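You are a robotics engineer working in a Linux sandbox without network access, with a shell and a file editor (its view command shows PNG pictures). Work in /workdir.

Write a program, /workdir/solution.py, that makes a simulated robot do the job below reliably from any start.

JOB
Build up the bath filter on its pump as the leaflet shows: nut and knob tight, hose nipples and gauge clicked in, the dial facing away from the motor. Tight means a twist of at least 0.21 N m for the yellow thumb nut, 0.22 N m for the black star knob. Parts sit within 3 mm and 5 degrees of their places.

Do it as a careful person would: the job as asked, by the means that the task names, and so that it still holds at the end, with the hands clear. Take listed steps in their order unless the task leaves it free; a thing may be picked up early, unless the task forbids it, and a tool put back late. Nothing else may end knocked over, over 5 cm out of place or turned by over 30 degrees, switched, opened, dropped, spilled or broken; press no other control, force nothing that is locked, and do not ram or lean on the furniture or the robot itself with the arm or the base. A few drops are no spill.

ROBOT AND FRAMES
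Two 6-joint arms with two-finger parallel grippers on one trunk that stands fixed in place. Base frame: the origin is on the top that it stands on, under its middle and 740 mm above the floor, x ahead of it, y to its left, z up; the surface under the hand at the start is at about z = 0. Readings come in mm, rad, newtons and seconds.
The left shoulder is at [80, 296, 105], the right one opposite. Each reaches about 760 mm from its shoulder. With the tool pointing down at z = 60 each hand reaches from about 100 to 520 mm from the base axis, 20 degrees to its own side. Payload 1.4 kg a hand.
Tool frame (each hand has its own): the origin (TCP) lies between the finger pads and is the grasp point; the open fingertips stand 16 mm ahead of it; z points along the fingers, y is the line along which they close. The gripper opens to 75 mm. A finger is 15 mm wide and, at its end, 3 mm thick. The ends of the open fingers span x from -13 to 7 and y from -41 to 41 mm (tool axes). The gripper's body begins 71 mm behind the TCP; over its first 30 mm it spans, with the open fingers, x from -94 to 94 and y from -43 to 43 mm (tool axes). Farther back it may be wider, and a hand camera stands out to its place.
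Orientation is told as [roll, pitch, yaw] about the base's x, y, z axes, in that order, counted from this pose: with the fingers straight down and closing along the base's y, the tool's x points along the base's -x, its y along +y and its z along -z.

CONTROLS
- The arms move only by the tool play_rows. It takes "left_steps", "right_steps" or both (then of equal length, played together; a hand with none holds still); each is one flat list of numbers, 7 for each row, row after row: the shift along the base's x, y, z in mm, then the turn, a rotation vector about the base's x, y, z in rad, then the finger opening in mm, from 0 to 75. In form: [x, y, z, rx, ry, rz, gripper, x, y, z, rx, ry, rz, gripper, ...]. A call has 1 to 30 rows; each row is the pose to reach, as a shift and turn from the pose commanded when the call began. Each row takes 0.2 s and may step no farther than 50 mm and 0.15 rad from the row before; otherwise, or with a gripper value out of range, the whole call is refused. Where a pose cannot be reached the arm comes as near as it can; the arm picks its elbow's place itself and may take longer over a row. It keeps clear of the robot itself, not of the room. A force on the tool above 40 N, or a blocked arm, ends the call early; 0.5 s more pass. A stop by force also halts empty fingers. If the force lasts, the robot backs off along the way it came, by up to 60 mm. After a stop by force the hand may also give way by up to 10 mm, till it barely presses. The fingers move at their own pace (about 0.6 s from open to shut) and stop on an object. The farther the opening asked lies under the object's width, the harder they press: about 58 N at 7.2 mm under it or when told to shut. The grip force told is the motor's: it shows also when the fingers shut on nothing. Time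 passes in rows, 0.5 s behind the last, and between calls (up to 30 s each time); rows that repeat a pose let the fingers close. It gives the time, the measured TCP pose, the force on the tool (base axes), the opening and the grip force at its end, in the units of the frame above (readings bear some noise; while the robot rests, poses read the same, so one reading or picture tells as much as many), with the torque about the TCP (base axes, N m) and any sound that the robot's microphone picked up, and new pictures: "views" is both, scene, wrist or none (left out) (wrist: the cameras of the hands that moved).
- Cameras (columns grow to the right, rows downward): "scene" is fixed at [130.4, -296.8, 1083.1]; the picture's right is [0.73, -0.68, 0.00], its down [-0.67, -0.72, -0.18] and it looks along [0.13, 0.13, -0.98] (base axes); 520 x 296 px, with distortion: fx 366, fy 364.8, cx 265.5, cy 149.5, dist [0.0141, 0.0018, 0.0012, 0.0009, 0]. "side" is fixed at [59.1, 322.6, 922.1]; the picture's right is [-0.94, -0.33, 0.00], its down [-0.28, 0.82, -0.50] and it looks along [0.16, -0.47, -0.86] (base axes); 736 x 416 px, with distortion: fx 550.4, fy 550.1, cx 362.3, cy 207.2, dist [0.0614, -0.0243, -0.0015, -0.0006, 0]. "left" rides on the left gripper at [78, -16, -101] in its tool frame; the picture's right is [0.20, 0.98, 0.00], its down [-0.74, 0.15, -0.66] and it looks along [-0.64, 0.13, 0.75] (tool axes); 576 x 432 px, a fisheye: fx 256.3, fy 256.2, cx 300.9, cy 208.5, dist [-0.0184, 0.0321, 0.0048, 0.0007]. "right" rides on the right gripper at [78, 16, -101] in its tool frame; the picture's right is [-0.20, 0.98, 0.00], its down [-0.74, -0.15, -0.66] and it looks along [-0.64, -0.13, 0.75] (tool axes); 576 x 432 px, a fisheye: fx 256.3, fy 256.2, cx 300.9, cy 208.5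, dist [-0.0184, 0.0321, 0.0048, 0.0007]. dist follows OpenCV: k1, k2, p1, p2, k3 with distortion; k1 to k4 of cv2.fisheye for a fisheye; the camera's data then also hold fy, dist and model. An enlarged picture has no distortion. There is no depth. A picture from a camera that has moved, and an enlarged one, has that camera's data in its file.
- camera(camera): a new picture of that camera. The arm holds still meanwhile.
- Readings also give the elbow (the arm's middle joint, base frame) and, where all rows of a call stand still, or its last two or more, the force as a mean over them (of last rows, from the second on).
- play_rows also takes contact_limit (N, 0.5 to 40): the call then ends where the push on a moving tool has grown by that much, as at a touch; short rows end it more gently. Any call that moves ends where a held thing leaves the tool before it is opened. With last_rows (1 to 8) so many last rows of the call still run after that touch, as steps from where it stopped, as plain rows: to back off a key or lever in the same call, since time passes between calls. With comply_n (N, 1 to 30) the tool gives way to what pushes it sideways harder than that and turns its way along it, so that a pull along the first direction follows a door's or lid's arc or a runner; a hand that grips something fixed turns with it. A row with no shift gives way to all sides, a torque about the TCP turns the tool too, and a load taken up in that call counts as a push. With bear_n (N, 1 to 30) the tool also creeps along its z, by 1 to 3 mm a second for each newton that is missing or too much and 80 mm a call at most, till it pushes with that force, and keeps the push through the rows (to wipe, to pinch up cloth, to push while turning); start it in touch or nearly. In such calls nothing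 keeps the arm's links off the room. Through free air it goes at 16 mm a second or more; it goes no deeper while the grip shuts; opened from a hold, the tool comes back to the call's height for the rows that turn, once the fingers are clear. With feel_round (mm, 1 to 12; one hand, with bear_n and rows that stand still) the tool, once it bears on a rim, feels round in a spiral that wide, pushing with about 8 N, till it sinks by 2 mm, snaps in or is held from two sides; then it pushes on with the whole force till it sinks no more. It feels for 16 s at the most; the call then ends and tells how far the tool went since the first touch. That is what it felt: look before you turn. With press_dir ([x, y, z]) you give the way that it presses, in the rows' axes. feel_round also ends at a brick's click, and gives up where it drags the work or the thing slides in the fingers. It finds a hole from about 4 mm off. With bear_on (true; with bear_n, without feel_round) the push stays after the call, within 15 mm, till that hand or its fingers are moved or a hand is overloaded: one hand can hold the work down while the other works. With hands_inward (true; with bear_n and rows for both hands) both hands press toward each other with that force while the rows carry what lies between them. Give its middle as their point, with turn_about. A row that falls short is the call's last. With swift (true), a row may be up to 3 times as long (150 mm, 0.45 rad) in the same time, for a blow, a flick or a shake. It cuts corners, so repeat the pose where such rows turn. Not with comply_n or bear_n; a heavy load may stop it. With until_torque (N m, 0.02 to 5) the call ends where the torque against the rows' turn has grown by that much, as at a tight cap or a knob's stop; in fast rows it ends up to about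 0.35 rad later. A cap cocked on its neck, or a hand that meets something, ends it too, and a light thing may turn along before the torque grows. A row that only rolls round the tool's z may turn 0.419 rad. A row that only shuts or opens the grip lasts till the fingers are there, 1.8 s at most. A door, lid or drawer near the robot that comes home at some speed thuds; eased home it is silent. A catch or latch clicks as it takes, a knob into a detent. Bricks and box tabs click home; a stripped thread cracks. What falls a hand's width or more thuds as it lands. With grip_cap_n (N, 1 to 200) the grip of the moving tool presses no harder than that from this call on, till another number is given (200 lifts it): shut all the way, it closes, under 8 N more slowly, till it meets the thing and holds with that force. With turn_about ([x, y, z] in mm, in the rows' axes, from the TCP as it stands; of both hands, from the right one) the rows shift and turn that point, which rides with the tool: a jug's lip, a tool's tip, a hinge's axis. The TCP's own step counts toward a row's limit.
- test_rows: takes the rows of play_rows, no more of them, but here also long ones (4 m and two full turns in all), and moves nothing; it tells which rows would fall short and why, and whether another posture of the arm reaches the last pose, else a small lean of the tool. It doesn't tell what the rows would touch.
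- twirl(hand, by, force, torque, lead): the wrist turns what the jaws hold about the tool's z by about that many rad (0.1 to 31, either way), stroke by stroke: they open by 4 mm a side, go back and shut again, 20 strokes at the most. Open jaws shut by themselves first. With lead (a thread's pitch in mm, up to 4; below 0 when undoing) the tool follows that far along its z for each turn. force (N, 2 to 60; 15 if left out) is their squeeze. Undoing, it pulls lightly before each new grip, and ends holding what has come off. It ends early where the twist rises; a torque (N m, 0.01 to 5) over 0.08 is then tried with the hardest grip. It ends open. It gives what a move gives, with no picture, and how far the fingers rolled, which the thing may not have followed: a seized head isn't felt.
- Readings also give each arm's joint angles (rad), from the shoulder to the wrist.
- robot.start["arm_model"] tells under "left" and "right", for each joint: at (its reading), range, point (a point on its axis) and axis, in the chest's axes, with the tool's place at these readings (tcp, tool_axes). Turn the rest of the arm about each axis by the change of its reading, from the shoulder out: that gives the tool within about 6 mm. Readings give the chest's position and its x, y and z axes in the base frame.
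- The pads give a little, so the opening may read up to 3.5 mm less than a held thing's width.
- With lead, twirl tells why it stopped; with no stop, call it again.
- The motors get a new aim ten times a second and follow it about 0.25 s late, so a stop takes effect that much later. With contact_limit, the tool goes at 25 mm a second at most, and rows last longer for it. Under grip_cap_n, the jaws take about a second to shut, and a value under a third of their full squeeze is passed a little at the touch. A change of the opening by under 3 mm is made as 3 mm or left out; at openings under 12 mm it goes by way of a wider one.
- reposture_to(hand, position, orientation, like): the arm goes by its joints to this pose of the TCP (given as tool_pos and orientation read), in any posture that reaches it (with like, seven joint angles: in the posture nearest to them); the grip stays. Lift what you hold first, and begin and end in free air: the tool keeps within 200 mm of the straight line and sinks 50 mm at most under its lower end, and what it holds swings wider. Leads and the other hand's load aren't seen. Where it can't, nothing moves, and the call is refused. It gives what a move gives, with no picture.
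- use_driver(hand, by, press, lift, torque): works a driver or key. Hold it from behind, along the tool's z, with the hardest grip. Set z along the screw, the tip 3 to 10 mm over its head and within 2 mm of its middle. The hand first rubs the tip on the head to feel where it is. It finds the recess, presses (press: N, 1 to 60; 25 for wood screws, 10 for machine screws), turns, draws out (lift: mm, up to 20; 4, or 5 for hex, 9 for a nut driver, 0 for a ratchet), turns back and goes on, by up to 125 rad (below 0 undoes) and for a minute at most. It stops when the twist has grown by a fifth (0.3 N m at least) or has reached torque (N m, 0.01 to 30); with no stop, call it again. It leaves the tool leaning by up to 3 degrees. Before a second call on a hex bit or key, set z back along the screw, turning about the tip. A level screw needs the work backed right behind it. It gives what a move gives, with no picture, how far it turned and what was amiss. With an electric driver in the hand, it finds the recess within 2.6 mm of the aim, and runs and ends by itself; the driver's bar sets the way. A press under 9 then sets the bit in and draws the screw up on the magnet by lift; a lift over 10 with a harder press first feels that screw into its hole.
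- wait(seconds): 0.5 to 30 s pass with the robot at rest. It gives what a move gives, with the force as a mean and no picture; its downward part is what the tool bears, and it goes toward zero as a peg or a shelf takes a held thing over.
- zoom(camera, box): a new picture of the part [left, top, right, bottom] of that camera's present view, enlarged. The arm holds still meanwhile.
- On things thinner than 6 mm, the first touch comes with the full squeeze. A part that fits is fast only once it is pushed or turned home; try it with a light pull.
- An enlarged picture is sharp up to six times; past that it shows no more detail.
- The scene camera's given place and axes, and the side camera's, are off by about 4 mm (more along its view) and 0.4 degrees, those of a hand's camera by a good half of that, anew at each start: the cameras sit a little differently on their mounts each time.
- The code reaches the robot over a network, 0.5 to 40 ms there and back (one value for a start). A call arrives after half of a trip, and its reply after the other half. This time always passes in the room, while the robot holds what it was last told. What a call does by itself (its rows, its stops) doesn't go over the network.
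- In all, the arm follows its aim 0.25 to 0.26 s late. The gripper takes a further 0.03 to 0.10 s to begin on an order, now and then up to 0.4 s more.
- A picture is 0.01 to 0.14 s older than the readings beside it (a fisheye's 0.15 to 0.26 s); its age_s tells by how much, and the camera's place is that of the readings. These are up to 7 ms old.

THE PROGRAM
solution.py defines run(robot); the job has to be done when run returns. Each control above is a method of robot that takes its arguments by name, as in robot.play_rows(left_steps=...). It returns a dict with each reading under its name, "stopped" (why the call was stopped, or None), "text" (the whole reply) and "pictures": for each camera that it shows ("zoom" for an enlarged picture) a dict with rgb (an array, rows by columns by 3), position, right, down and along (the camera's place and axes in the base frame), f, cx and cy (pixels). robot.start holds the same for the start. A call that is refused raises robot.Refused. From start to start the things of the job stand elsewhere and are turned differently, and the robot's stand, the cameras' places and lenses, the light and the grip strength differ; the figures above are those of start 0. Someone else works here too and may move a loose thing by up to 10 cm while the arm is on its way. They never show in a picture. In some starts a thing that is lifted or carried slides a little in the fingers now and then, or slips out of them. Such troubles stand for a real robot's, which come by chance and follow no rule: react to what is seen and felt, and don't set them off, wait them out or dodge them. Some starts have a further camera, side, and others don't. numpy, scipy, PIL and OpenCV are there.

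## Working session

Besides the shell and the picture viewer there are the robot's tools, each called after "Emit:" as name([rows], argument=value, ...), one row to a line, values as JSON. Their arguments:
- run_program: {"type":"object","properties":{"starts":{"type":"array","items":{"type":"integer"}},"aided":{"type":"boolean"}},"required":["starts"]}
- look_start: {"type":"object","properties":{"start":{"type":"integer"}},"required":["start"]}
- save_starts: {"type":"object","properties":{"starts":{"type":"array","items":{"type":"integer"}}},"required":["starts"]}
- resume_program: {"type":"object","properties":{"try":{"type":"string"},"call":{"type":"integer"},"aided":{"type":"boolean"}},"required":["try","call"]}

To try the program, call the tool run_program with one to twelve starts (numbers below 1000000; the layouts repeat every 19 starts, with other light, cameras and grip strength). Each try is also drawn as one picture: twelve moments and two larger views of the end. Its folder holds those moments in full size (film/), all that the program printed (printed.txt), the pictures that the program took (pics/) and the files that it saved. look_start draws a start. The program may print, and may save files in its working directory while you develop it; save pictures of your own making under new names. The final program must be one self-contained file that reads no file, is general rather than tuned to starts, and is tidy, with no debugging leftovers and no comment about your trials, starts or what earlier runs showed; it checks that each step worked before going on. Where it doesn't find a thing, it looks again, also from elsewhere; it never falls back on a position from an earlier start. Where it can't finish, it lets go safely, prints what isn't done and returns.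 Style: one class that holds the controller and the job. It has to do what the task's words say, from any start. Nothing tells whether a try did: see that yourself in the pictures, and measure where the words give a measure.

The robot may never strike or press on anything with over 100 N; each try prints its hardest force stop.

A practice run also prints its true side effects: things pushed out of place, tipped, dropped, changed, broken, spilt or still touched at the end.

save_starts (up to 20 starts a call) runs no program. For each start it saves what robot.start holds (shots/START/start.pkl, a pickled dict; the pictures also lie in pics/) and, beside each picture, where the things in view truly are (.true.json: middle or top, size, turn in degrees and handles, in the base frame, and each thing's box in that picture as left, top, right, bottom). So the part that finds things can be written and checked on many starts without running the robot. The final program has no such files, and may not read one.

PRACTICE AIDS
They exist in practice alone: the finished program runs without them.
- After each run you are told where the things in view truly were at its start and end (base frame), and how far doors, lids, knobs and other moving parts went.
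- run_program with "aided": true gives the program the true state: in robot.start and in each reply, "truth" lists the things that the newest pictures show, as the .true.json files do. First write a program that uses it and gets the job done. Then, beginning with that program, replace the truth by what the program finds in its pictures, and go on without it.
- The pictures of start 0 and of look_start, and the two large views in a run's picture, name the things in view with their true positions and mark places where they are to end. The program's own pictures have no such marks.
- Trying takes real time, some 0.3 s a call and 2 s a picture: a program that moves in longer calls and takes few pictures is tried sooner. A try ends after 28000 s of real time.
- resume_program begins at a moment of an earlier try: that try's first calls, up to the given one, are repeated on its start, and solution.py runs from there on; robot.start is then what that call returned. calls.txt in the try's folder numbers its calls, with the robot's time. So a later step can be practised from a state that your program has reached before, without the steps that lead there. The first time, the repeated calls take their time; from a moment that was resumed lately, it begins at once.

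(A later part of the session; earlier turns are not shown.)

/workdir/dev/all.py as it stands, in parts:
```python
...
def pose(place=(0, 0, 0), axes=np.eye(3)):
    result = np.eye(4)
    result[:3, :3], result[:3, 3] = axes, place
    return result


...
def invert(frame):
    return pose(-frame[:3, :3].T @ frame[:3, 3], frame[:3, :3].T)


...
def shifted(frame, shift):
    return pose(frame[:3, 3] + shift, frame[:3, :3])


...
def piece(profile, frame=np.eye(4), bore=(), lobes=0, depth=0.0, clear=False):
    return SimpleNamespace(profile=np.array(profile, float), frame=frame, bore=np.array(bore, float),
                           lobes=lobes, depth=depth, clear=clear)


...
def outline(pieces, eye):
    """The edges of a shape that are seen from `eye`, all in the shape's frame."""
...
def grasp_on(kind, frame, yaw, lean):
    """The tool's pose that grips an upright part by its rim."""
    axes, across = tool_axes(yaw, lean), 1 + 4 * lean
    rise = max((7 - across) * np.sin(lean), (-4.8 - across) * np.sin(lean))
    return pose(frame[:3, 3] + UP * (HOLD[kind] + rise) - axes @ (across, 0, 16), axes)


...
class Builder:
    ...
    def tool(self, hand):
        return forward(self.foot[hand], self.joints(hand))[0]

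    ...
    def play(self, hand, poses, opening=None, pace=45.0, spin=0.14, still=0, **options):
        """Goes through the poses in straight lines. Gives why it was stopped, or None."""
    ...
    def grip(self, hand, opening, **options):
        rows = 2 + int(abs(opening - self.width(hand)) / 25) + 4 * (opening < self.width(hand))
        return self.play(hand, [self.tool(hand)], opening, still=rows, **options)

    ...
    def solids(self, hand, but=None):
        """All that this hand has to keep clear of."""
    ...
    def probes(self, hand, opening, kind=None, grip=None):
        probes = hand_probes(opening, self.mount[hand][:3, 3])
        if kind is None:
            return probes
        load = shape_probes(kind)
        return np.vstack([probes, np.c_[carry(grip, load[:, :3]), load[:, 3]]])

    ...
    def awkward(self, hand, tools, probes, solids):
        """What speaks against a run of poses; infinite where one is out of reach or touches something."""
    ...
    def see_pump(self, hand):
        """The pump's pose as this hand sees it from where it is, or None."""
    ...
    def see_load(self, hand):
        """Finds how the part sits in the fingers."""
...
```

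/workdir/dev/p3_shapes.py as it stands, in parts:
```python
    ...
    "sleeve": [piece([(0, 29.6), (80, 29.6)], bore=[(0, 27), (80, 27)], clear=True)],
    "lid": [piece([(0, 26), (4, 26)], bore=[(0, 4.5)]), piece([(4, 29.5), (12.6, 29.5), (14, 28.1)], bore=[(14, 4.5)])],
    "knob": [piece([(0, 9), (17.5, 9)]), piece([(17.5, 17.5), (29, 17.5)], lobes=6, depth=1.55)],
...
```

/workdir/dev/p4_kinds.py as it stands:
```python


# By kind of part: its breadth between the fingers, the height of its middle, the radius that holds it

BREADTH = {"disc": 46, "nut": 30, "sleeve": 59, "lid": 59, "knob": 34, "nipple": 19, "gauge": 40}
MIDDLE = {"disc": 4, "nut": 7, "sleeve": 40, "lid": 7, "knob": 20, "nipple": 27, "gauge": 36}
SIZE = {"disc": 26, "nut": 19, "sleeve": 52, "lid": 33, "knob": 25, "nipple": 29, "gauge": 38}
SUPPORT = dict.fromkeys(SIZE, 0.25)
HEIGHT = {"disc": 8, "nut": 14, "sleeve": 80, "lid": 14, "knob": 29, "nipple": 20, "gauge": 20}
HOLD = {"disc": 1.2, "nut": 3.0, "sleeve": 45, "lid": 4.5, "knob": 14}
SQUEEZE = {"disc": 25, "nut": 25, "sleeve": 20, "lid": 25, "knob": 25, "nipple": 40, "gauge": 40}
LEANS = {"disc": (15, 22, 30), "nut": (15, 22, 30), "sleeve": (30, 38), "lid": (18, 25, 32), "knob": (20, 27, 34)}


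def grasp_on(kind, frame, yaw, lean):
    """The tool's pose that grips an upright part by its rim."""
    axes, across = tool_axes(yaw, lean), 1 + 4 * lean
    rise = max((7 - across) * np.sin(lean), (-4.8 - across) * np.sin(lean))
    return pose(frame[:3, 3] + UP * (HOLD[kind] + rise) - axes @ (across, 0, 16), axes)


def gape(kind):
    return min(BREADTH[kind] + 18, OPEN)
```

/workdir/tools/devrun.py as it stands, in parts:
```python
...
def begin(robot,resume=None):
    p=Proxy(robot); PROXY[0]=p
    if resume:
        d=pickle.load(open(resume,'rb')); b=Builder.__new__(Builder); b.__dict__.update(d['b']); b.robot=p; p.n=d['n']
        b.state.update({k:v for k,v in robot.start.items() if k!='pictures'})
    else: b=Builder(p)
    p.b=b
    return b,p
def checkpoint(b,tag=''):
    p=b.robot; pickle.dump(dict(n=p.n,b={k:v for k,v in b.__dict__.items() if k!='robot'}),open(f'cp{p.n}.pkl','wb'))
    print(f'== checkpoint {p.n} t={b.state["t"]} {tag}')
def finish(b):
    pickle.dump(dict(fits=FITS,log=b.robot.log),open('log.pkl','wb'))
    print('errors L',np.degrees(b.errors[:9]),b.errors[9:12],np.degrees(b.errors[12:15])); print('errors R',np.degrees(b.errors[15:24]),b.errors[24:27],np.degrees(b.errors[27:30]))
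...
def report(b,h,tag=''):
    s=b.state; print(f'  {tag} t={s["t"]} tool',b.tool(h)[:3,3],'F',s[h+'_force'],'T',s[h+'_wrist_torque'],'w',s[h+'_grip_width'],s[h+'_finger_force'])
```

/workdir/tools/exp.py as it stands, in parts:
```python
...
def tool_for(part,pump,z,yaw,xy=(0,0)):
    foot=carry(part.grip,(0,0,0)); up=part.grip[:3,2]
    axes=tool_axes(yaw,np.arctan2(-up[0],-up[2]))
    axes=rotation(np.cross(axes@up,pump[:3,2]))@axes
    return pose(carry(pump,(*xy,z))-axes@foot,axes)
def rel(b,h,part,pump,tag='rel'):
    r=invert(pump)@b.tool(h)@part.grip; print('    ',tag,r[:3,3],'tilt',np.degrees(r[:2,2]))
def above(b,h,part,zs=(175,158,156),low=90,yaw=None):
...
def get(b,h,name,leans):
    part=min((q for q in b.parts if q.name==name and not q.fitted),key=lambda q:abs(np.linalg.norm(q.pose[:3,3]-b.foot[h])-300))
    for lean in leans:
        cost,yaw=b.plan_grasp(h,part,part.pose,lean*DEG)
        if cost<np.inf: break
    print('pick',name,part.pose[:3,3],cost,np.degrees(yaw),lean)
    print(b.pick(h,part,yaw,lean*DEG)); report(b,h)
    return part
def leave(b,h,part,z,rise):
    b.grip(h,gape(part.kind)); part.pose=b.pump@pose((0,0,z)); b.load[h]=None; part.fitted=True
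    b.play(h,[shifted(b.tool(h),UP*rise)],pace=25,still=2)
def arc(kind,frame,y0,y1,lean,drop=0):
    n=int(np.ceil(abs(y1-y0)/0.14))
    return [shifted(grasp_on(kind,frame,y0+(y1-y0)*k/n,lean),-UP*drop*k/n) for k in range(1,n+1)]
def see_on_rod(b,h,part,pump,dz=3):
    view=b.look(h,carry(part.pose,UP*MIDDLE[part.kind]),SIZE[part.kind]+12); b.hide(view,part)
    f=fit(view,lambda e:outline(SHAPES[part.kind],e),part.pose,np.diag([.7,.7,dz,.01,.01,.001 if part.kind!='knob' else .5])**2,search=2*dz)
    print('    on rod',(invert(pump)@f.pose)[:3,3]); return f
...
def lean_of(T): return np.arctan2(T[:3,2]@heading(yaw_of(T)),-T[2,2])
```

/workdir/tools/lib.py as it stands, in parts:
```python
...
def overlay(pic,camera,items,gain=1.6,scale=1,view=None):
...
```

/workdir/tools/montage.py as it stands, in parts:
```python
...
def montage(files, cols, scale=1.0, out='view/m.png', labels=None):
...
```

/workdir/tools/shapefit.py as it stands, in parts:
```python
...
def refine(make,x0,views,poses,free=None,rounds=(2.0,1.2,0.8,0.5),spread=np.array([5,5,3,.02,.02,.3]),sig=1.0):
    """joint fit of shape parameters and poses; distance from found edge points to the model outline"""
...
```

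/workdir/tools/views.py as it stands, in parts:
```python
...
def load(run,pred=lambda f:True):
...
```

```bash
cd /workdir; cat tools/lib.py tools/devrun.py tools/exp.py tools/views.py tools/shapefit.py; echo ------; cat solution.py; echo -----; cat /tmp/m5.py
```

```text
import glob, os
_src=''.join(open(f).read() for f in sorted(glob.glob('/workdir/dev/p*.py')))
exec(compile(_src,'/workdir/dev/all.py','exec'))
open('/workdir/dev/all.py','w').write(_src)
np.set_printoptions(precision=2,suppress=True,linewidth=200)
def overlay(pic,camera,items,gain=1.6,scale=1,view=None):
    im=np.clip(pic['rgb'][:,:,::-1]*gain,0,255).astype(np.uint8).copy()
    im=cv2.resize(im,None,fx=scale,fy=scale,interpolation=cv2.INTER_CUBIC)
    v=view or make_view(pic,camera)
    for edges_of,frame,col in items:
        _,px,_=seen_edges(v,edges_of,frame)
        for p in px: cv2.circle(im,tuple(int(round(x)) for x in ((p+.5)*scale-.5)*8),8,col,-1,cv2.LINE_AA,3)
    return im
"""Development wrapper: logging, overlays and checkpoints around the job code."""
import os,sys,pickle,time,json
os.environ.setdefault('OMP_NUM_THREADS','1')
sys.path.insert(0,'/workdir/tools')
import lib
from lib import *
class Proxy:
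    def __init__(s,robot): s.r=robot; s.start=robot.start; s.Refused=robot.Refused; s.n=0; s.log=[]; s.truth=robot.start.get('truth'); s.verbose=False
    def __getattr__(s,name):
        def f(**k):
            r=getattr(s.r,name)(**k); s.n+=1
            if r.get('truth') is not None: s.truth=r['truth']
            s.log.append((s.n,name,k,{a:b for a,b in r.items() if a not in('pictures',)}))
            if r.get('stopped'): print(f'   [{s.n}] STOP',r['stopped'])
            for l in r['text'].split('\n'):
                if any(w in l.lower() for w in('sound','click','thud','crack','heard','short')): print(f'   [{s.n}] TEXT',l)
            return r
        return f
FITS=[]; PROXY=[None]
_fit=lib.fit
def logged_fit(view,edges_of,guess,spread,search=0.0,reach=2.5):
    f=_fit(view,edges_of,guess,spread,search,reach); who=sys._getframe(1).f_code.co_name
    n=PROXY[0].n; k=len(FITS)
    loc=sys._getframe(1).f_locals; part=loc.get('part'); nm=getattr(part,'name','')
    print(f'   [{n}] fit{k} {who} {nm} step',f.step[:3],np.degrees(f.step[3:]),'sup %.2f n %d sur %.1f'%(f.support,f.count,f.surprise))
    FITS.append(dict(n=n,who=who,name=nm,kind=getattr(part,'kind',''),lens={a:b for a,b in view.lens.items() if a!='rgb'},camera=view.camera,hidden=np.packbits(view.hidden),guess=guess,spread=spread,search=search,reach=reach,pose=f.pose,support=f.support,width=PROXY[0].b.width(view.hand) if hasattr(view,'hand') else 0))
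    rgb=view.lens['rgb']; im=overlay(view.lens,view.camera,[(edges_of,f.pose,(0,255,0))],gain=float(np.clip(110/rgb.mean(),1,2.2)),view=view)
    cs,_=cv2.findContours(view.hidden,cv2.RETR_LIST,cv2.CHAIN_APPROX_SIMPLE); cv2.drawContours(im,cs,-1,(255,0,255),1)
    cv2.putText(im,f'{who} {nm} {f.support:.2f}',(4,im.shape[0]-8),0,.6,(0,255,255),2)
    cv2.imwrite(f'f{k:03d}.jpg',im)
    if not os.path.exists(f'r{n:04d}.npy'): pass
    return f
lib.fit=logged_fit
def begin(robot,resume=None):
    p=Proxy(robot); PROXY[0]=p
    if resume:
        d=pickle.load(open(resume,'rb')); b=Builder.__new__(Builder); b.__dict__.update(d['b']); b.robot=p; p.n=d['n']
        b.state.update({k:v for k,v in robot.start.items() if k!='pictures'})
    else: b=Builder(p)
    p.b=b
    return b,p
def checkpoint(b,tag=''):
    p=b.robot; pickle.dump(dict(n=p.n,b={k:v for k,v in b.__dict__.items() if k!='robot'}),open(f'cp{p.n}.pkl','wb'))
    print(f'== checkpoint {p.n} t={b.state["t"]} {tag}')
def finish(b):
    pickle.dump(dict(fits=FITS,log=b.robot.log),open('log.pkl','wb'))
    print('errors L',np.degrees(b.errors[:9]),b.errors[9:12],np.degrees(b.errors[12:15])); print('errors R',np.degrees(b.errors[15:24]),b.errors[24:27],np.degrees(b.errors[27:30]))
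NAMES={'blue filter grid':('blue grid','disc'),'white filter disc':('white disc','disc'),'black carbon disc':('carbon disc','disc'),'steel press plate':('steel plate','disc'),'clear filter sleeve':('sleeve','sleeve'),'grey filter lid':('lid','lid'),'yellow thumb nut':('nut','nut'),'black star knob':('knob','knob'),'red hose nipple':('red nipple','nipple'),'blue hose nipple':('blue nipple','nipple'),'pressure gauge':('gauge','gauge')}
def truth_things(start):
    import glob
    T={}
    for f in glob.glob(f'/workdir/shots/{start}/pics/*.true.json'):
        for t in json.load(open(f))['things']: T[(t['name'],tuple(t['centre']))]=t
    return list(T.values())
def truth_pose(t):
    name,kind=NAMES[t['name']]; c=t['centre']
    if kind in('nipple','gauge'):
        return flat_pose(c[0],c[1],9.7 if kind=='nipple' else 10,(t['yaw']-90)*DEG)@pose(axes=rotation([0,np.pi/2,0]))@pose((0,0,-27 if kind=='nipple' else -33.4))
    return flat_pose(c[0],c[1],0,0)
def use_truth(b,start):
    for t in truth_things(start):
        if t['name'] in NAMES:
            name,kind=NAMES[t['name']]; b.parts.append(Part(name,kind,truth_pose(t)))
        c=t['centre']
        if t['name']=='fittings holder': b.pump=flat_pose(c[0],c[1],0,(t['yaw']+90)*DEG)@pose((5,355,0))
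        if t['name']=='filter leaflet': b.leaflet=flat_pose(c[0],c[1],0,(t['yaw']+90)*DEG)@pose((-97,0,0))
def report(b,h,tag=''):
    s=b.state; print(f'  {tag} t={s["t"]} tool',b.tool(h)[:3,3],'F',s[h+'_force'],'T',s[h+'_wrist_torque'],'w',s[h+'_grip_width'],s[h+'_finger_force'])
from devrun import *
def tool_for(part,pump,z,yaw,xy=(0,0)):
    foot=carry(part.grip,(0,0,0)); up=part.grip[:3,2]
    axes=tool_axes(yaw,np.arctan2(-up[0],-up[2]))
    axes=rotation(np.cross(axes@up,pump[:3,2]))@axes
    return pose(carry(pump,(*xy,z))-axes@foot,axes)
def rel(b,h,part,pump,tag='rel'):
    r=invert(pump)@b.tool(h)@part.grip; print('    ',tag,r[:3,3],'tilt',np.degrees(r[:2,2]))
def above(b,h,part,zs=(175,158,156),low=90,yaw=None):
    if yaw is None:
        cost,yaw=b.best_yaw(h,b.pump[:3,3],lambda y:[tool_for(part,b.pump,z,y) for z in(zs[0],low)],b.probes(h,gape(part.kind)),b.solids(h))
        print('place',cost,np.degrees(yaw))
    b.travel(h,tool_for(part,b.pump,zs[0],yaw))
    for z in zs[1:]:
        pump=b.see_pump(h); b.see_load(h); rel(b,h,part,pump)
        b.settle(h,tool_for(part,pump,z,yaw),0.5)
    pump=b.see_pump(h); rel(b,h,part,pump)
    return pump,yaw
def get(b,h,name,leans):
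    part=min((q for q in b.parts if q.name==name and not q.fitted),key=lambda q:abs(np.linalg.norm(q.pose[:3,3]-b.foot[h])-300))
    for lean in leans:
        cost,yaw=b.plan_grasp(h,part,part.pose,lean*DEG)
        if cost<np.inf: break
    print('pick',name,part.pose[:3,3],cost,np.degrees(yaw),lean)
    print(b.pick(h,part,yaw,lean*DEG)); report(b,h)
    return part
def leave(b,h,part,z,rise):
    b.grip(h,gape(part.kind)); part.pose=b.pump@pose((0,0,z)); b.load[h]=None; part.fitted=True
    b.play(h,[shifted(b.tool(h),UP*rise)],pace=25,still=2)
def arc(kind,frame,y0,y1,lean,drop=0):
    n=int(np.ceil(abs(y1-y0)/0.14))
    return [shifted(grasp_on(kind,frame,y0+(y1-y0)*k/n,lean),-UP*drop*k/n) for k in range(1,n+1)]
def see_on_rod(b,h,part,pump,dz=3):
    view=b.look(h,carry(part.pose,UP*MIDDLE[part.kind]),SIZE[part.kind]+12); b.hide(view,part)
    f=fit(view,lambda e:outline(SHAPES[part.kind],e),part.pose,np.diag([.7,.7,dz,.01,.01,.001 if part.kind!='knob' else .5])**2,search=2*dz)
    print('    on rod',(invert(pump)@f.pose)[:3,3]); return f
def yaw_of(T): return bearing(T[:3,1])-np.pi/2
def lean_of(T): return np.arctan2(T[:3,2]@heading(yaw_of(T)),-T[2,2])
from lib import *
import pickle,glob,json
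def load(run,pred=lambda f:True):
    d=glob.glob(f'/workdir/runs/{run:03d}_*')[0]; L=pickle.load(open(d+'/log.pkl','rb')); out=[]; seen={}
    pics={}
    for j in glob.glob(d+'/pics/*.json'):
        m=json.load(open(j))
        if isinstance(m,dict) and 'f' in m: pics[(round(m['f'],1),round(m['cx'],1),round(m['cy'],1),tuple(np.round(m['position'],1)))]=j[:-5]+'.png'
    for k,f in enumerate(L['fits']):
        f['k']=k
        if not pred(f): continue
        l=f['lens']; fn=pics[(round(l['f'],1),round(l['cx'],1),round(l['cy'],1),tuple(np.round(l['position'],1)))]
        rgb=cv2.imread(fn)[:,:,::-1].copy(); v=make_view(dict(l,rgb=rgb),f['camera']); v.hidden=np.unpackbits(f['hidden'])[:v.hidden.size].reshape(v.hidden.shape)
        out.append((f,v))
    return out
from lib import *
import lib
_ring=lib.ring
lib.ring=lambda c,r,n,*a:_ring(c,r,60,*a)
_line=lib.line
lib.line=lambda a,b,n:_line(a,b,8)
from scipy.optimize import least_squares
def refine(make,x0,views,poses,free=None,rounds=(2.0,1.2,0.8,0.5),spread=np.array([5,5,3,.02,.02,.3]),sig=1.0):
    """joint fit of shape parameters and poses; distance from found edge points to the model outline"""
    from scipy.spatial import cKDTree
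    x0=np.array(x0,float); x=x0.copy(); n=len(x); steps=np.zeros((len(views),6))
    for reach in rounds:
        obs=[]
        for v,g,s in zip(views,poses,steps):
            P=nudged(g,s); sc=v.lens['f']/np.linalg.norm(P[:3,3]-v.camera[:3,3])
            pts,px,nr=seen_edges(v,lambda e:outline(make(x),e),P)
            off,d=nearest_edges(v,px,nr,max(2,reach*sc))
            obs.append((px,px+off[:,None]*nr,nr,d,carry(invert(P),pts)))
        # parameter sensitivities through nearest model points
        sens=[]
        for (v,g,s,o) in zip(views,poses,steps,obs):
            P=nudged(g,s); eye=carry(invert(P),v.camera[:3,3]); S=[]
            for k in range(n):
                y=x.copy(); y[k]+=0.01; E=outline(make(y),eye)
                dist,i=cKDTree(E[:,:3]).query(o[4]); d=(E[i,:3]-o[4])/0.01; d[dist>0.05]=0; S.append(d)
            sens.append(np.array(S))
        def res(z):
            out=[]
            for j,(v,g,o,S) in enumerate(zip(views,poses,obs,sens)):
                st=z[n+6*j:n+6*j+6]; loc=o[4]+np.tensordot(z[:n]-x,S,1)
                px=project(v.lens,v.camera,carry(nudged(g,st),loc))
                out+= [((px-o[1])*o[2]).sum(1)*np.sqrt(o[3]), st/spread*.3]
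            return np.concatenate(out+[(z[:n]-x0)/sig*.3])
        r=least_squares(res,np.r_[x,steps.ravel()],loss='cauchy',f_scale=max(.5,reach))
        x=r.x[:n]; steps=r.x[n:].reshape(-1,6)
    return x,[nudged(g,s) for g,s in zip(poses,steps)]
------
import sys; sys.path.insert(0,'/workdir/tools')
from exp import *
def run(robot):
    b,p=begin(robot,'/workdir/runs/012_start12/cp296.pkl'); h='right'
    try:
        nut=[q for q in b.parts if q.name=='nut'][0]; leave(b,h,nut,104,55)
        part=get(b,h,'sleeve',(30,38))
        pump,yaw=above(b,h,part,(170,158),52)
        checkpoint(b,'sleeve above')
        for zz in (125,108,90,66,60,56,53,51,49,47,45):
            b.play(h,[tool_for(part,pump,zz,yaw)],pace=6,still=3); report(b,h,f'z={zz}'); rel(b,h,part,pump)
            if zz in(108,66,45):
                p2=b.see_pump(h); b.see_load(h); rel(b,h,part,p2,'seen'); checkpoint(b,f'sleeve {zz}'); pump=p2
        leave(b,h,part,50,75); b.see_pump(h); see_on_rod(b,h,part,b.pump,2)
        checkpoint(b,'sleeve on')
        part=get(b,h,'lid',(22,30))
        checkpoint(b,'lid held')
    finally: finish(b)
-----
import sys; sys.path.insert(0,'/workdir/tools')
from views import *
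from shapefit import refine
from montage import montage
ims=[]
disc=lambda x:[piece(bevelled(0,x[4],x[0],x[1]),bore=bevelled(0,x[4],x[2],-x[3]))]
for name,make,x0 in (('blue grid',disc,[23,.6,6.6,.6,8]),('white disc',disc,[23,.6,6.6,.6,8]),('carbon disc',disc,[23,.6,6.6,.6,8]),('steel plate',disc,[23,.6,6.6,.6,8]),('nut',disc,[15.7,.6,6.2,.8,14])):
    D=[x for r in(8,9,10) for x in load(r,lambda f:f['name']==name and f['who']=='see_loose')]
    V=[v for f,v in D]; P=[]
    for f,v in D:
        g=flat_pose(*f['pose'][:2,3],0,0)
        P.append(fit(v,lambda e:outline(make(x0),e),g,np.diag([3,3,.5,.003,.003,.001])**2,search=3).pose)
    x,P=refine(make,x0,V,P,rounds=(.8,.5,.3,.3),spread=np.array([5,5,.2,.002,.002,.001]),sig=np.array([1,.3,1,.3,.3]))
    print(name,len(D),x,[round(p[2,3],2) for p in P])
    for v,p in list(zip(V,P))[-2:]: ims.append(overlay(v.lens,v.camera,[(lambda eye:outline(make(x),eye),p,(0,255,0))]))
montage(ims,4,0.8,'/workdir/view/m.png')
```

View /workdir/start0/pics/000_scene.png

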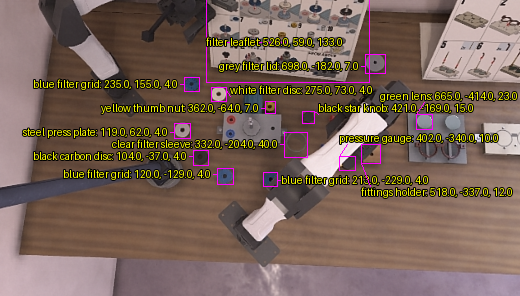

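View /workdir/start0/pics/000_side.png

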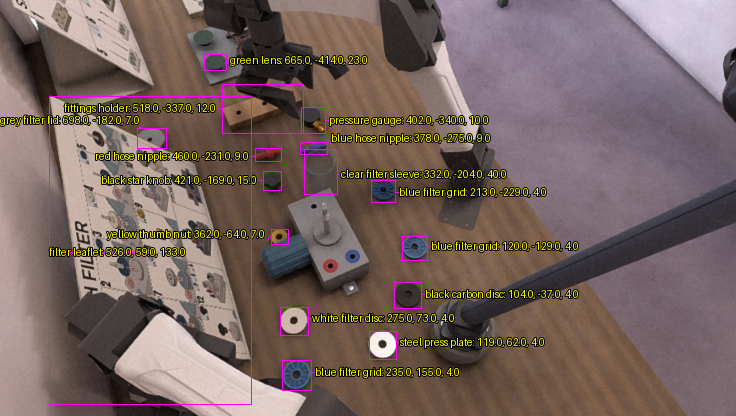

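```bash
cd /workdir; export OMP_NUM_THREADS=1 OPENBLAS_NUM_THREADS=1; cat > /tmp/m6.py <<'E'
import sys; sys.path.insert(0,'/workdir/tools')
from views import *
from montage import montage
D=load(14,lambda f:f['name']=='lid')
ims=[]
for f,v in D:
    print(f['k'],f['who'],f['pose'][:3,3],f['support'])
    im=np.clip(v.lens['rgb'][:,:,::-1]*1.7,0,255).astype(np.uint8); ims.append(im)
montage(ims,3,1.0,'/workdir/view/m.png')
E
python3 /tmp/m6.py; cat tools/montage.py; grep -h -A8 'grey filter lid' shots/12/pics/*scene.true.json | head -40
```

```text
13 see_loose [ 333.74 -350.91   -0.12] 0.4700073301792145
14 see_loose [ 334.35 -352.28   -0.94] 0.4581138789653778
15 see_load [ 7.    0.47 23.82] 0.5439329743385315
import sys, cv2, numpy as np
def montage(files, cols, scale=1.0, out='view/m.png', labels=None):
    ims=[]
    for i,f in enumerate(files):
        im=cv2.imread(f) if isinstance(f,str) else f.copy()
        if im is None: im=np.zeros((100,100,3),np.uint8)
        im=cv2.resize(im,None,fx=scale,fy=scale,interpolation=cv2.INTER_CUBIC if scale>1 else cv2.INTER_AREA)
        t=labels[i] if labels else (f[-28:] if isinstance(f,str) else str(i))
        cv2.putText(im,t,(4,14),cv2.FONT_HERSHEY_SIMPLEX,0.45,(0,255,255),1)
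        ims.append(im)
    h=max(i.shape[0] for i in ims); w=max(i.shape[1] for i in ims)
    rows=(len(ims)+cols-1)//cols
    M=np.zeros((rows*h,cols*w,3),np.uint8)
    for k,im in enumerate(ims):
        r,c=divmod(k,cols); M[r*h:r*h+im.shape[0],c*w:c*w+im.shape[1]]=im
    cv2.imwrite(out,M)
if __name__=='__main__':
    montage(sys.argv[4:],int(sys.argv[2]),float(sys.argv[3]),sys.argv[1])
{"time_s": 0.0, "things": [{"name": "blue filter grid", "centre": [317.0, 189.0, 4.0], "size": [46.0, 44.0, 8.0], "yaw": 49.0, "tilt": 0, "foot_top_z": [0.0, 8.0], "box": [150, 153, 165, 168]}, {"name": "white filter disc", "centre": [234.0, 88.0, 4.0], "size": [46.0, 44.0, 8.0], "yaw": 102.0, "tilt": 0, "foot_top_z": [0.0, 8.0], "box": [187, 174, 203, 190]}, {"name": "blue filter grid", "centre": [91.0, -128.0, 4.0], "size": [46.0, 44.0, 8.0], "yaw": 2.0, "tilt": 0, "foot_top_z": [0.0, 8.0], "box": [270, 208, 286, 225]}, {"name": "black carbon disc", "centre": [365.0, 1.0, 4.0], "size": [46.0, 44.0, 8.0], "yaw": 90.0, "tilt": 0, "foot_top_z": [0.0, 8.0], "box": [211, 128, 226, 143]}, {"name": "blue filter grid", "centre": [193.0, -38.0, 4.0], "size": [46.0, 44.0, 8.0], "yaw": 47.0, "tilt": 0, "foot_top_z": [0.0, 8.0], "box": [232, 180, 248, 196]}, {"name": "steel press plate", "centre": [189.0, -165.0, 4.0], "size": [46.0, 44.0, 8.0], "yaw": -141.0, "tilt": 0, "foot_top_z": [0.0, 8.0], "box": [275, 173, 292, 190]}, {"name": "clear filter sleeve", "centre": [422.0, -277.0, 40.0], "size": [59.0, 58.0, 80.0], "yaw": 170.0, "tilt": 0, "foot_top_z": [0.0, 80.0], "box": [295, 84, 316, 113]}, {"name": "grey filter lid", "centre": [340.0, -349.0, 7.0], "size": [59.0, 59.0, 14.0], "yaw": 2.0, "tilt": 0, "foot_top_z": [0.0, 14.0], "box": [324, 115, 329, 132]}, {"name": "yellow thumb nut", "centre":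 [100.0, -484.0, 7.0], "size": [31.0, 31.0, 14.0], "yaw": 107.0, "tilt": 0, "foot_top_z": [0.0, 14.0], "box": [393, 186, 405, 197]}, {"name": "black star knob", "centre": [162.0, -394.0, 15.0], "size": [34.0, 34.0, 29.0], "yaw": -65.0, "tilt": 0, "foot_top_z": [0.0, 29.0], "box": [360, 168, 371, 181]}, {"name": "red hose nipple", "centre": [416.0, -401.0, 9.0], "size": [19.0, 19.0, 54.0], "yaw": 67.0, "tilt": 91, "foot_top_z": [-2.0, 20.0]}, {"name": "blue hose nipple", "centre": [214.0, -252.0, 9.0], "size": [19.0, 19.0, 54.0], "yaw": 175.0, "tilt": 91, "foot_top_z": [-2.0, 20.0], "box": [302, 163, 320, 171]}, {"name": "pressure gauge", "centre": [527.0, -516.0, 10.0], "size": [40.0, 20.0, 66.0], "yaw": -72.0, "tilt": 90, "foot_top_z": [0.0, 20.0], "box": [364, 54, 380, 73]}, {"name": "filter leaflet", "centre": [575.0, -175.0, 133.0], "size": [420.0, 193.0, 265.0], "yaw": -88.0, "tilt": 0, "foot_top_z": [0.0, 265.0], "box": [180, -1, 335, 105]}, {"name": "fittings holder", "centre": [278.0, -555.0, 12.0], "size": [50.0, 160.0, 23.0], "yaw": -90.0, "tilt": 0, "foot_top_z": [0.0, 23.0], "box": [389, 104, 423, 158]}, {"name": "green lens", "centre": [328.0, -713.0, 23.0], "size": [46.0, 46.0, 2.0], "yaw": -90.0, "tilt": 0, "foot_top_z": [22.0, 24.0], "box": [444, 99, 459, 113]}]}
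```

View /workdir/view/m.png

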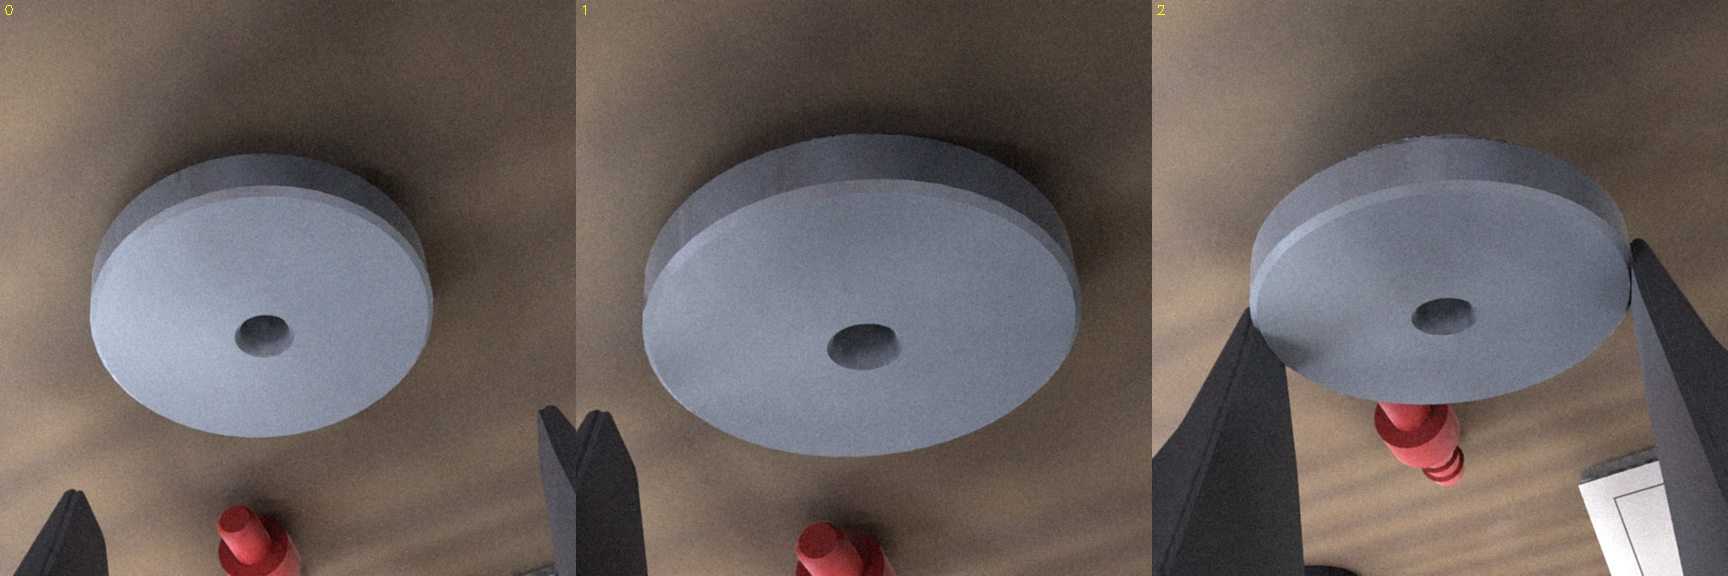

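```bash
cd /workdir; export OMP_NUM_THREADS=1 OPENBLAS_NUM_THREADS=1; cat > /tmp/m6.py <<'E'
import sys; sys.path.insert(0,'/workdir/tools')
from views import *
from shapefit import refine
from montage import montage
D=load(14,lambda f:f['name']=='lid')
make=lambda x:[piece([(14-x[0],x[1]),(14-x[2],x[1]),(14,x[1]-x[3])],bore=[(14,x[4])])]
V=[v for f,v in D]
for x0 in ([10,29.5,1.4,1.4,4.5],[9,29.5,1.2,1.2,4.6]):
    P=[]
    for f,v in D:
        g=f['pose']
        P.append(fit(v,lambda e:outline([piece([(14,28.2)],bore=[(14,4.6)])],e),g,np.diag([3,3,3,.02,.02,.02])**2,search=3).pose)
    x,P=refine(make,x0,V,P,rounds=(1.5,1,.8,.5,.3,.3),spread=np.array([5,5,5,.05,.05,.05]),sig=np.array([2,.02,1,1,1]))
    print(x,[p[:3,3] for p in P],[np.degrees(p[:3,2]) for p in P])
ims=[overlay(v.lens,v.camera,[(lambda eye:outline(make(x),eye),p,(0,255,0))]) for v,p in zip(V,P)]
montage(ims,3,1.0,'/workdir/view/m.png')
E
python3 /tmp/m6.py
```

```text
[ 8.07 29.5   1.06  1.04  3.84] [array([ 309.96, -335.61,   25.7 ]), array([ 300.07, -330.66,   28.16]), array([ 7.56,  0.65, 24.26])] [array([ 0.13,  0.1 , 57.3 ]), array([-0.2 ,  0.23, 57.29]), array([-20.98,   0.12, -53.32])]
[ 8.07 29.5   1.02  1.04  5.07] [array([ 333.3 , -350.53,   -0.16]), array([ 332.84, -350.98,   -0.33]), array([ 7.53,  0.64, 24.31])] [array([-0.11,  0.41, 57.29]), array([-0.11,  0.36, 57.29]), array([-20.94,   0.13, -53.33])]
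```

View /workdir/view/m.png

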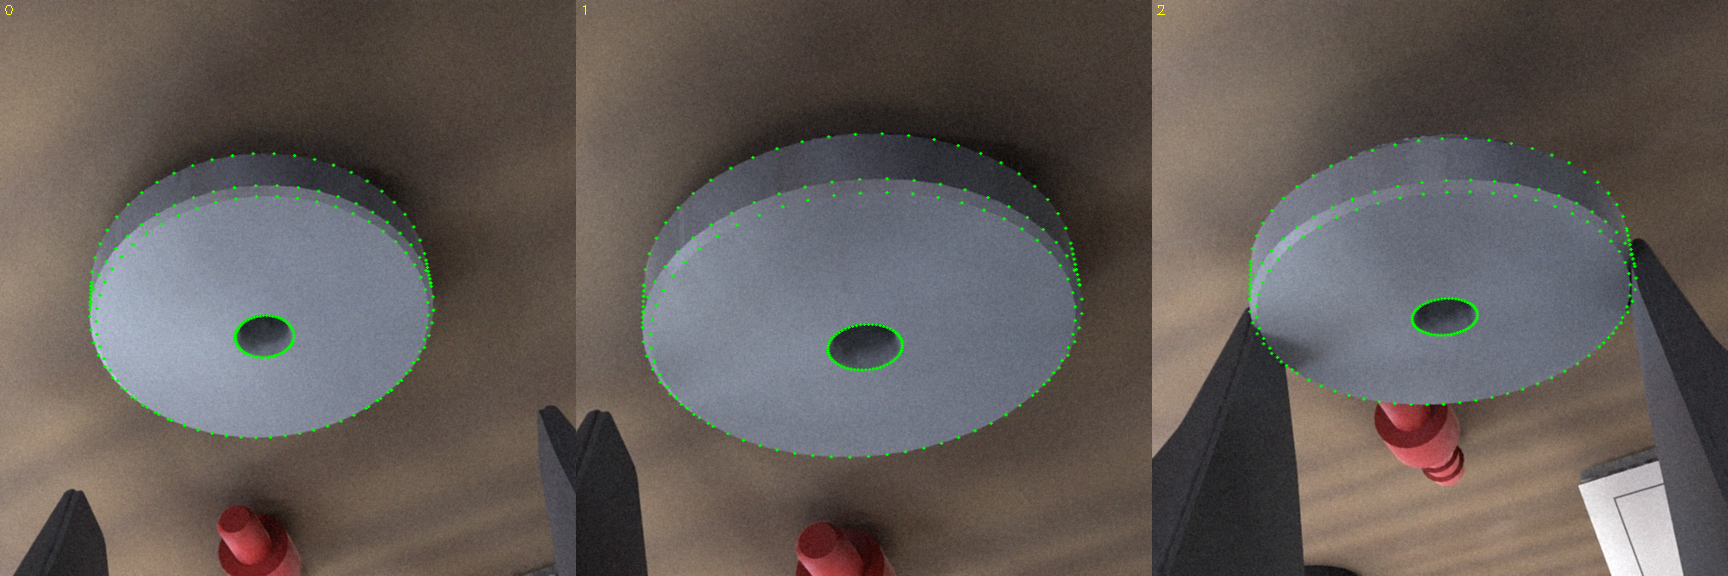

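```bash
cd /workdir; python3 - <<'E'
import re
s=open('dev/p3_shapes.py').read()
s=s.replace('''"lid": [piece([(0, 26), (4, 26)], bore=[(0, 4.5)]), piece([(4, 29.5), (12.6, 29.5), (14, 28.1)], bore=[(14, 4.5)])],''','''"lid": [piece([(0, 26), (6, 26)]), piece([(5.95, 29.5), (13, 29.5), (14, 28.45)], bore=[(14, 5.05)])],''')
open('dev/p3_shapes.py','w').write(s)
s=open('dev/p4_kinds.py').read()
s=s.replace('"lid": 4.5','"lid": 5.5')
open('dev/p4_kinds.py','w').write(s)
E
cat > solution.py <<'E'
import sys; sys.path.insert(0,'/workdir/tools')
from exp import *
def run(robot):
    b,p=begin(robot,'/workdir/runs/014_start12/cp345.pkl'); h='right'
    try:
        part=b.load[h]; b.see_load(h)
        pump,yaw=above(b,h,part,(170,157),127)
        checkpoint(b,'lid above')
        for zz in (150,145,138,132,129,127,125,123):
            b.play(h,[tool_for(part,pump,zz,yaw)],pace=6,still=3); report(b,h,f'z={zz}'); rel(b,h,part,pump)
            if zz in(145,127):
                p2=b.see_pump(h); b.see_load(h); 
                if p2 is not None: rel(b,h,part,p2,'seen'); pump=p2
        leave(b,h,part,124,35); b.see_pump(h); see_on_rod(b,h,part,b.pump,2)
        checkpoint(b,'lid on')
        part=get(b,h,'knob',(27,34))
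        checkpoint(b,'knob held')
    finally: finish(b)
E
```

```text
(no output)
```

Emit:
resume_program(try="014_start12", call=345)

```text
start 12: the program ran to its end; ended at 571 s after 35 calls; force stops 0; side effects: bf knob is still touched; picture: runs/015_start12/film.png
truly, at the start (base frame, mm): blue filter grid middle [317.0, 189.0, 4.0], turned 49.0 degrees; white filter disc middle [234.0, 88.0, 4.0], turned 102.0 degrees; blue filter grid middle [91.0, -128.0, 4.0], turned 2.0 degrees; black carbon disc middle [365.0, 1.0, 4.0], turned 90.0 degrees; blue filter grid middle [193.0, -38.0, 4.0], turned 47.0 degrees; steel press plate middle [189.0, -165.0, 4.0], turned -141.0 degrees; clear filter sleeve middle [422.0, -277.0, 40.0], turned 170.0 degrees; grey filter lid middle [340.0, -349.0, 7.0], turned 2.0 degrees; yellow thumb nut middle [100.0, -484.0, 7.0], turned 107.0 degrees; black star knob middle [162.0, -394.0, 15.0], turned -65.0 degrees; red hose nipple middle [416.0, -401.0, 9.0], turned 67.0 degrees; blue hose nipple middle [214.0, -252.0, 9.0], turned 175.0 degrees; pressure gauge middle [527.0, -516.0, 10.0], turned -72.0 degrees; filter leaflet middle [575.0, -175.0, 133.0], turned -88.0 degrees; fittings holder middle [278.0, -555.0, 12.0], turned -90.0 degrees; green lens middle [328.0, -713.0, 23.0], turned -90.0 degrees
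truly, at the end (base frame, mm): blue filter grid middle [282.0, -200.0, 92.0], turned 12.0 degrees; white filter disc middle [283.0, -200.0, 68.0], turned 61.0 degrees; blue filter grid middle [282.0, -201.0, 76.0], turned -29.0 degrees; black carbon disc middle [282.0, -200.0, 84.0], turned 70.0 degrees; blue filter grid middle [284.0, -200.0, 60.0], turned 9.0 degrees; steel press plate middle [283.0, -201.0, 100.0], turned -102.0 degrees; clear filter sleeve middle [283.0, -200.0, 90.0], turned -170.0 degrees; grey filter lid middle [283.0, -200.0, 131.0], turned 47.0 degrees; yellow thumb nut middle [283.0, -200.0, 111.0], turned 162.0 degrees; black star knob middle [162.0, -394.0, 39.0], turned -65.0 degrees; red hose nipple middle [416.0, -401.0, 9.0], turned 67.0 degrees; blue hose nipple middle [214.0, -252.0, 9.0], turned 175.0 degrees; pressure gauge middle [527.0, -516.0, 10.0], turned -72.0 degrees; fittings holder middle [278.0, -555.0, 12.0], turned -90.0 degrees; green lens middle [328.0, -713.0, 23.0], turned -90.0 degrees; spectacle frame middle [247.0, -755.0, 24.0], turned -90.0 degrees
27 -0.18]
   [356] fit4 see_pump  step [ 0.   -0.33  0.2 ] [ 0.04 -0.01 -0.1 ] sup 1.00 n 232 sur 0.9
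   [357] fit5 see_load lid step [ 0.08 -0.22  0.26] [ 0.02 -0.1  -0.  ] sup 0.84 n 160 sur 0.5
     seen [  0.23   0.54 144.17] tilt [-0.38 -0.11]
  z=138 t=543.5 tool [ 276.02 -200.61  160.54] F [-1.2, -1.2, -0.8] T [0.0, -0.01, 0.06] w 57.6 25.5
     rel [  0.15   0.76 138.29] tilt [-0.22  0.08]
  z=132 t=545.0 tool [ 276.39 -202.25  153.88] F [0.6, 1.1, 1.9] T [-0.08, 0.05, -0.03] w 57.6 26.1
     rel [  0.49  -0.87 131.62] tilt [-0.07  0.02]
  z=129 t=546.3 tool [ 275.71 -201.18  152.08] F [1.4, 1.1, 1.1] T [-0.05, 0.05, -0.01] w 57.6 25.8
     rel [ -0.22   0.21 129.82] tilt [-0.08  0.01]
  z=127 t=547.6 tool [ 276.01 -200.7   149.29] F [2.1, -0.5, 1.7] T [-0.07, 0.02, -0.03] w 57.6 25.9
     rel [  0.04   0.68 127.03] tilt [0.03 0.06]
   [362] fit6 see_pump  step [-0.38  0.75  0.36] [-0.02 -0.04  0.09] sup 1.00 n 232 sur 1.5
   [363] fit7 see_load lid step [-0.04  0.11 -0.01] [ 0.01 -0.03 -0.01] sup 0.81 n 158 sur 0.2
     seen [  0.48  -0.43 126.89] tilt [ 0.03 -0.01]
  z=125 t=549.4 tool [ 275.9  -200.41  148.76] F [-0.3, 0.4, 6.2] T [0.06, 0.13, 0.03] w 57.6 25.7
     rel [  0.45  -0.11 126.37] tilt [-0.13 -0.08]
  z=123 t=550.8 tool [ 275.81 -200.02  147.64] F [0.1, -2.8, 15.1] T [0.13, 0.25, 0.11] w 57.6 25.9
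     rel [  0.41   0.35 125.27] tilt [-0.29 -0.26]
   [368] fit8 see_pump  step [-1.12  1.34  0.17] [-0.03  0.07  0.11] sup 1.00 n 232 sur 2.7
    on rod [ -0.18   1.06 124.29]
== checkpoint 369 t=554.7 lid on
pick knob [ 162. -394.    0.] 0.4836406872641407 -78.66269414087618 27
   [371] fit9 see_loose knob step [-7.6  -4.37 -0.33] [-0.08 -0.02  0.79] sup 0.46 n 97 sur 1.0
   [371] fit10 see_loose knob step [-7.56 -6.41 -2.64] [-0.04  0.06  7.85] sup 0.70 n 97 sur 3.8
   [371] fit11 see_loose knob step [-7.56 -6.43 -2.73] [ 0.  -0.  -4.7] sup 0.71 n 96 sur 3.8
   [371] fit12 see_loose knob step [-7.61 -4.08 -0.  ] [-0.11 -0.08 -7.41] sup 0.54 n 98 sur 1.4
   [375] fit13 see_loose knob step [0.13 0.72 0.67] [ 0.14 -0.03 -0.03] sup 0.68 n 97 sur 1.4
   [380] fit14 see_load knob step [ 0.56 -0.12 -2.69] [-0.1   1.64  0.37] sup 0.84 n 74 sur 2.7
True
   t=571.2 tool [ 153.72 -395.91   54.03] F [1.5, 1.6, -1.7] T [-0.01, -0.03, -0.03] w 32.6 21.0
== checkpoint 380 t=571.2 knob held
errors L [0. 0. 0. 0. 0. 0. 0. 0. 0.] [0. 0. 0.] [0. 0. 0.]
errors R [-0.9   0.31  0.34  1.67 -1.44 -0.27 -0.01 -0.09  0.15] [ 3.24  0.16 -2.34] [-0.05 -0.11  0.07]
```

```bash
cd /workdir; python3 tools/montage.py view/m.png 3 1 runs/015_start12/f005.jpg runs/015_start12/f008.jpg runs/015_start12/f011.jpg runs/015_start12/f013.jpg runs/015_start12/f014.jpg
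```

```text
(no output)
```

View /workdir/view/m.png

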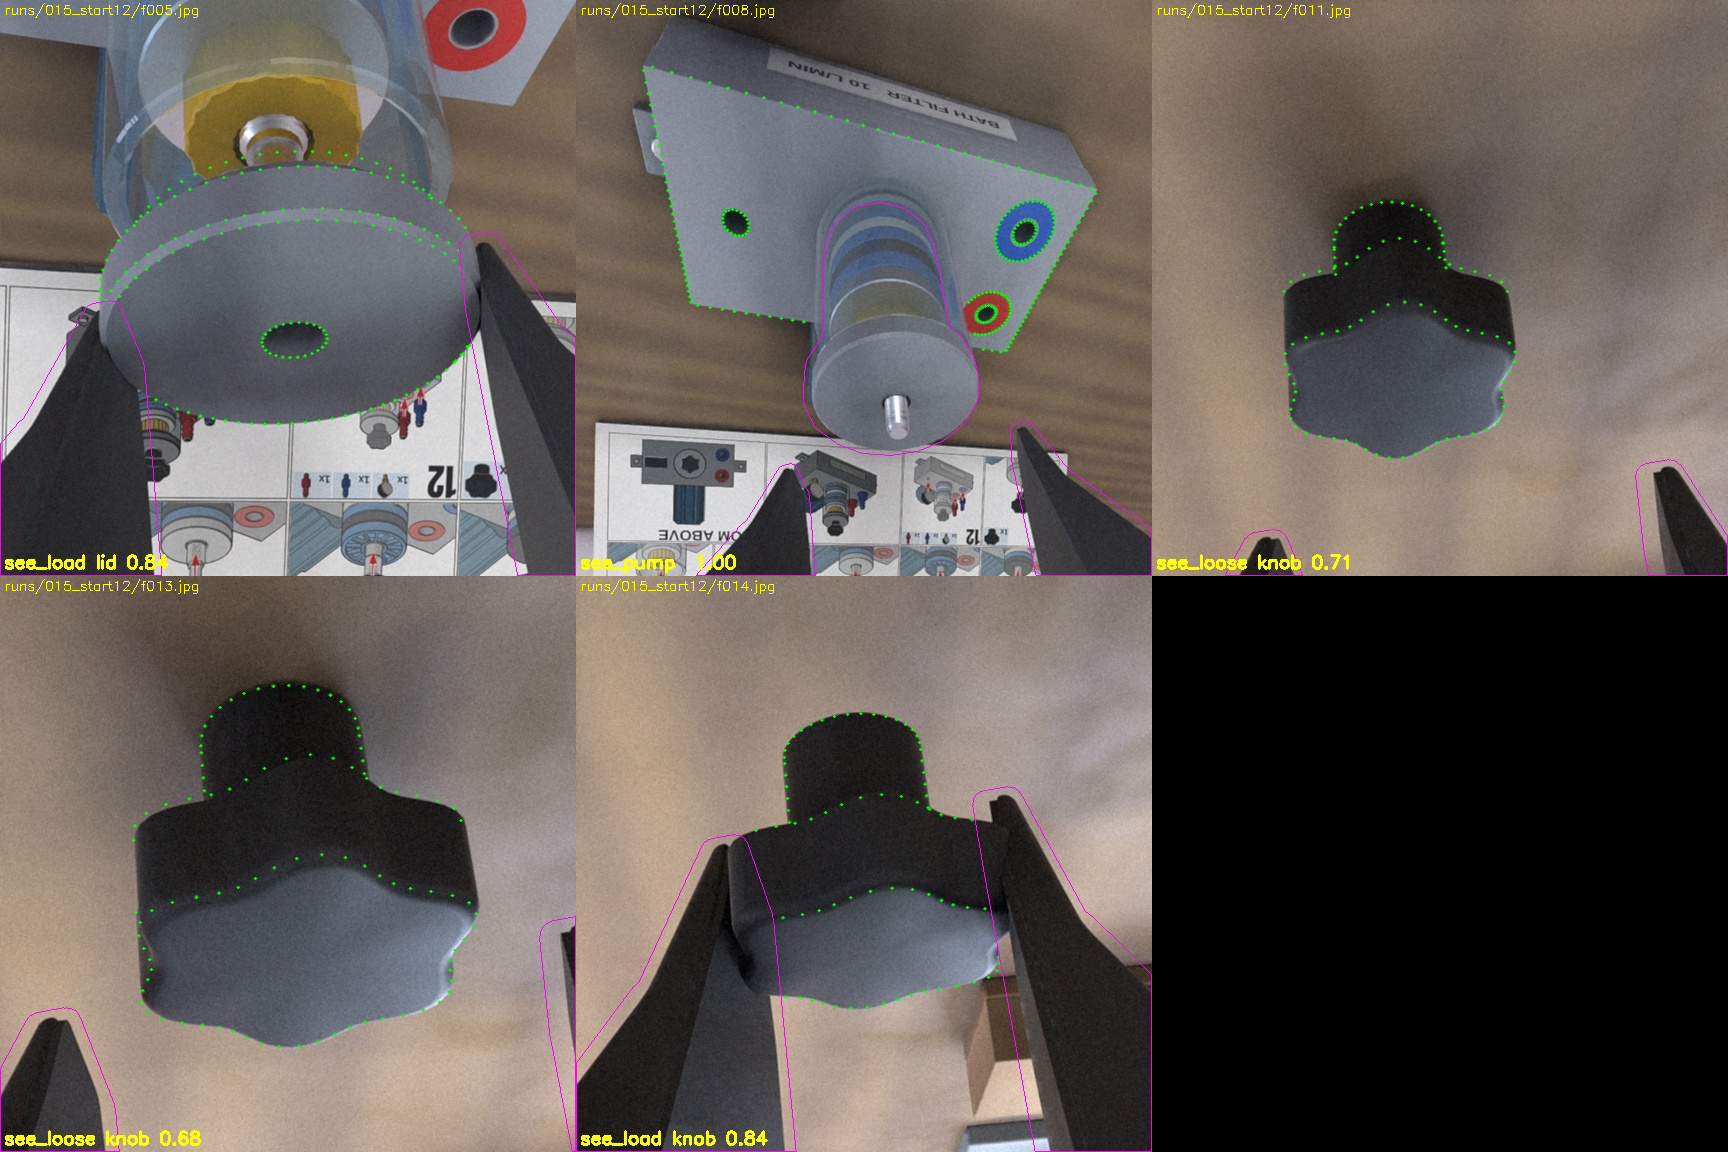

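```bash
cd /workdir; sed -i 's/"lid": \[piece(\[(0, 26), (6, 26)\])/"lid": [piece([(0, 23), (6, 26)])/' dev/p3_shapes.py
cat > solution.py <<'E'
import sys; sys.path.insert(0,'/workdir/tools')
from exp import *
def run(robot):
    b,p=begin(robot,'/workdir/runs/015_start12/cp380.pkl'); h='right'
    try:
        part=b.load[h]
        pump,yaw=above(b,h,part,(170,157),138)
        checkpoint(b,'knob above')
        for zz in (153,151,149,147,145,143):
            b.play(h,[tool_for(part,pump,zz,yaw)],pace=6,still=3); report(b,h,f'z={zz}'); rel(b,h,part,pump)
            if b.state[h+'_force'][2]>8: break
        b.see_load(h)
        z=(invert(pump)@b.tool(h)@part.grip)[2,3]
        part.pose=b.tool(h)@part.grip
        b.grip(h,50); b.load[h]=None; part.fitted=True
        checkpoint(b,'knob set')
        lean=lean_of(b.tool(h)); base=part.pose.copy(); base[:3,:3]=np.eye(3); base[:2,3]=pump[:2,3]
        y=yaw
        for dy in (0,0.6,-0.6):
            print([ (round(np.degrees(d)),round(b.awkward(h,[grasp_on('knob',base,yaw+d,l*DEG)],b.probes(h,50),b.solids(h,part)),1)) for l in (20,27,34) for d in np.arange(-1.4,1.5,.35)])
            b.play(h,[shifted(t,UP*30) for t in arc('knob',base,y,yaw+dy+1e-3,lean)],still=2); y=yaw+dy
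            pump=b.see_pump(h); f=see_on_rod(b,h,part,pump,3); part.pose=f.pose
        checkpoint(b,'knob seen')
    finally: finish(b)
E
```

```text
(no output)
```

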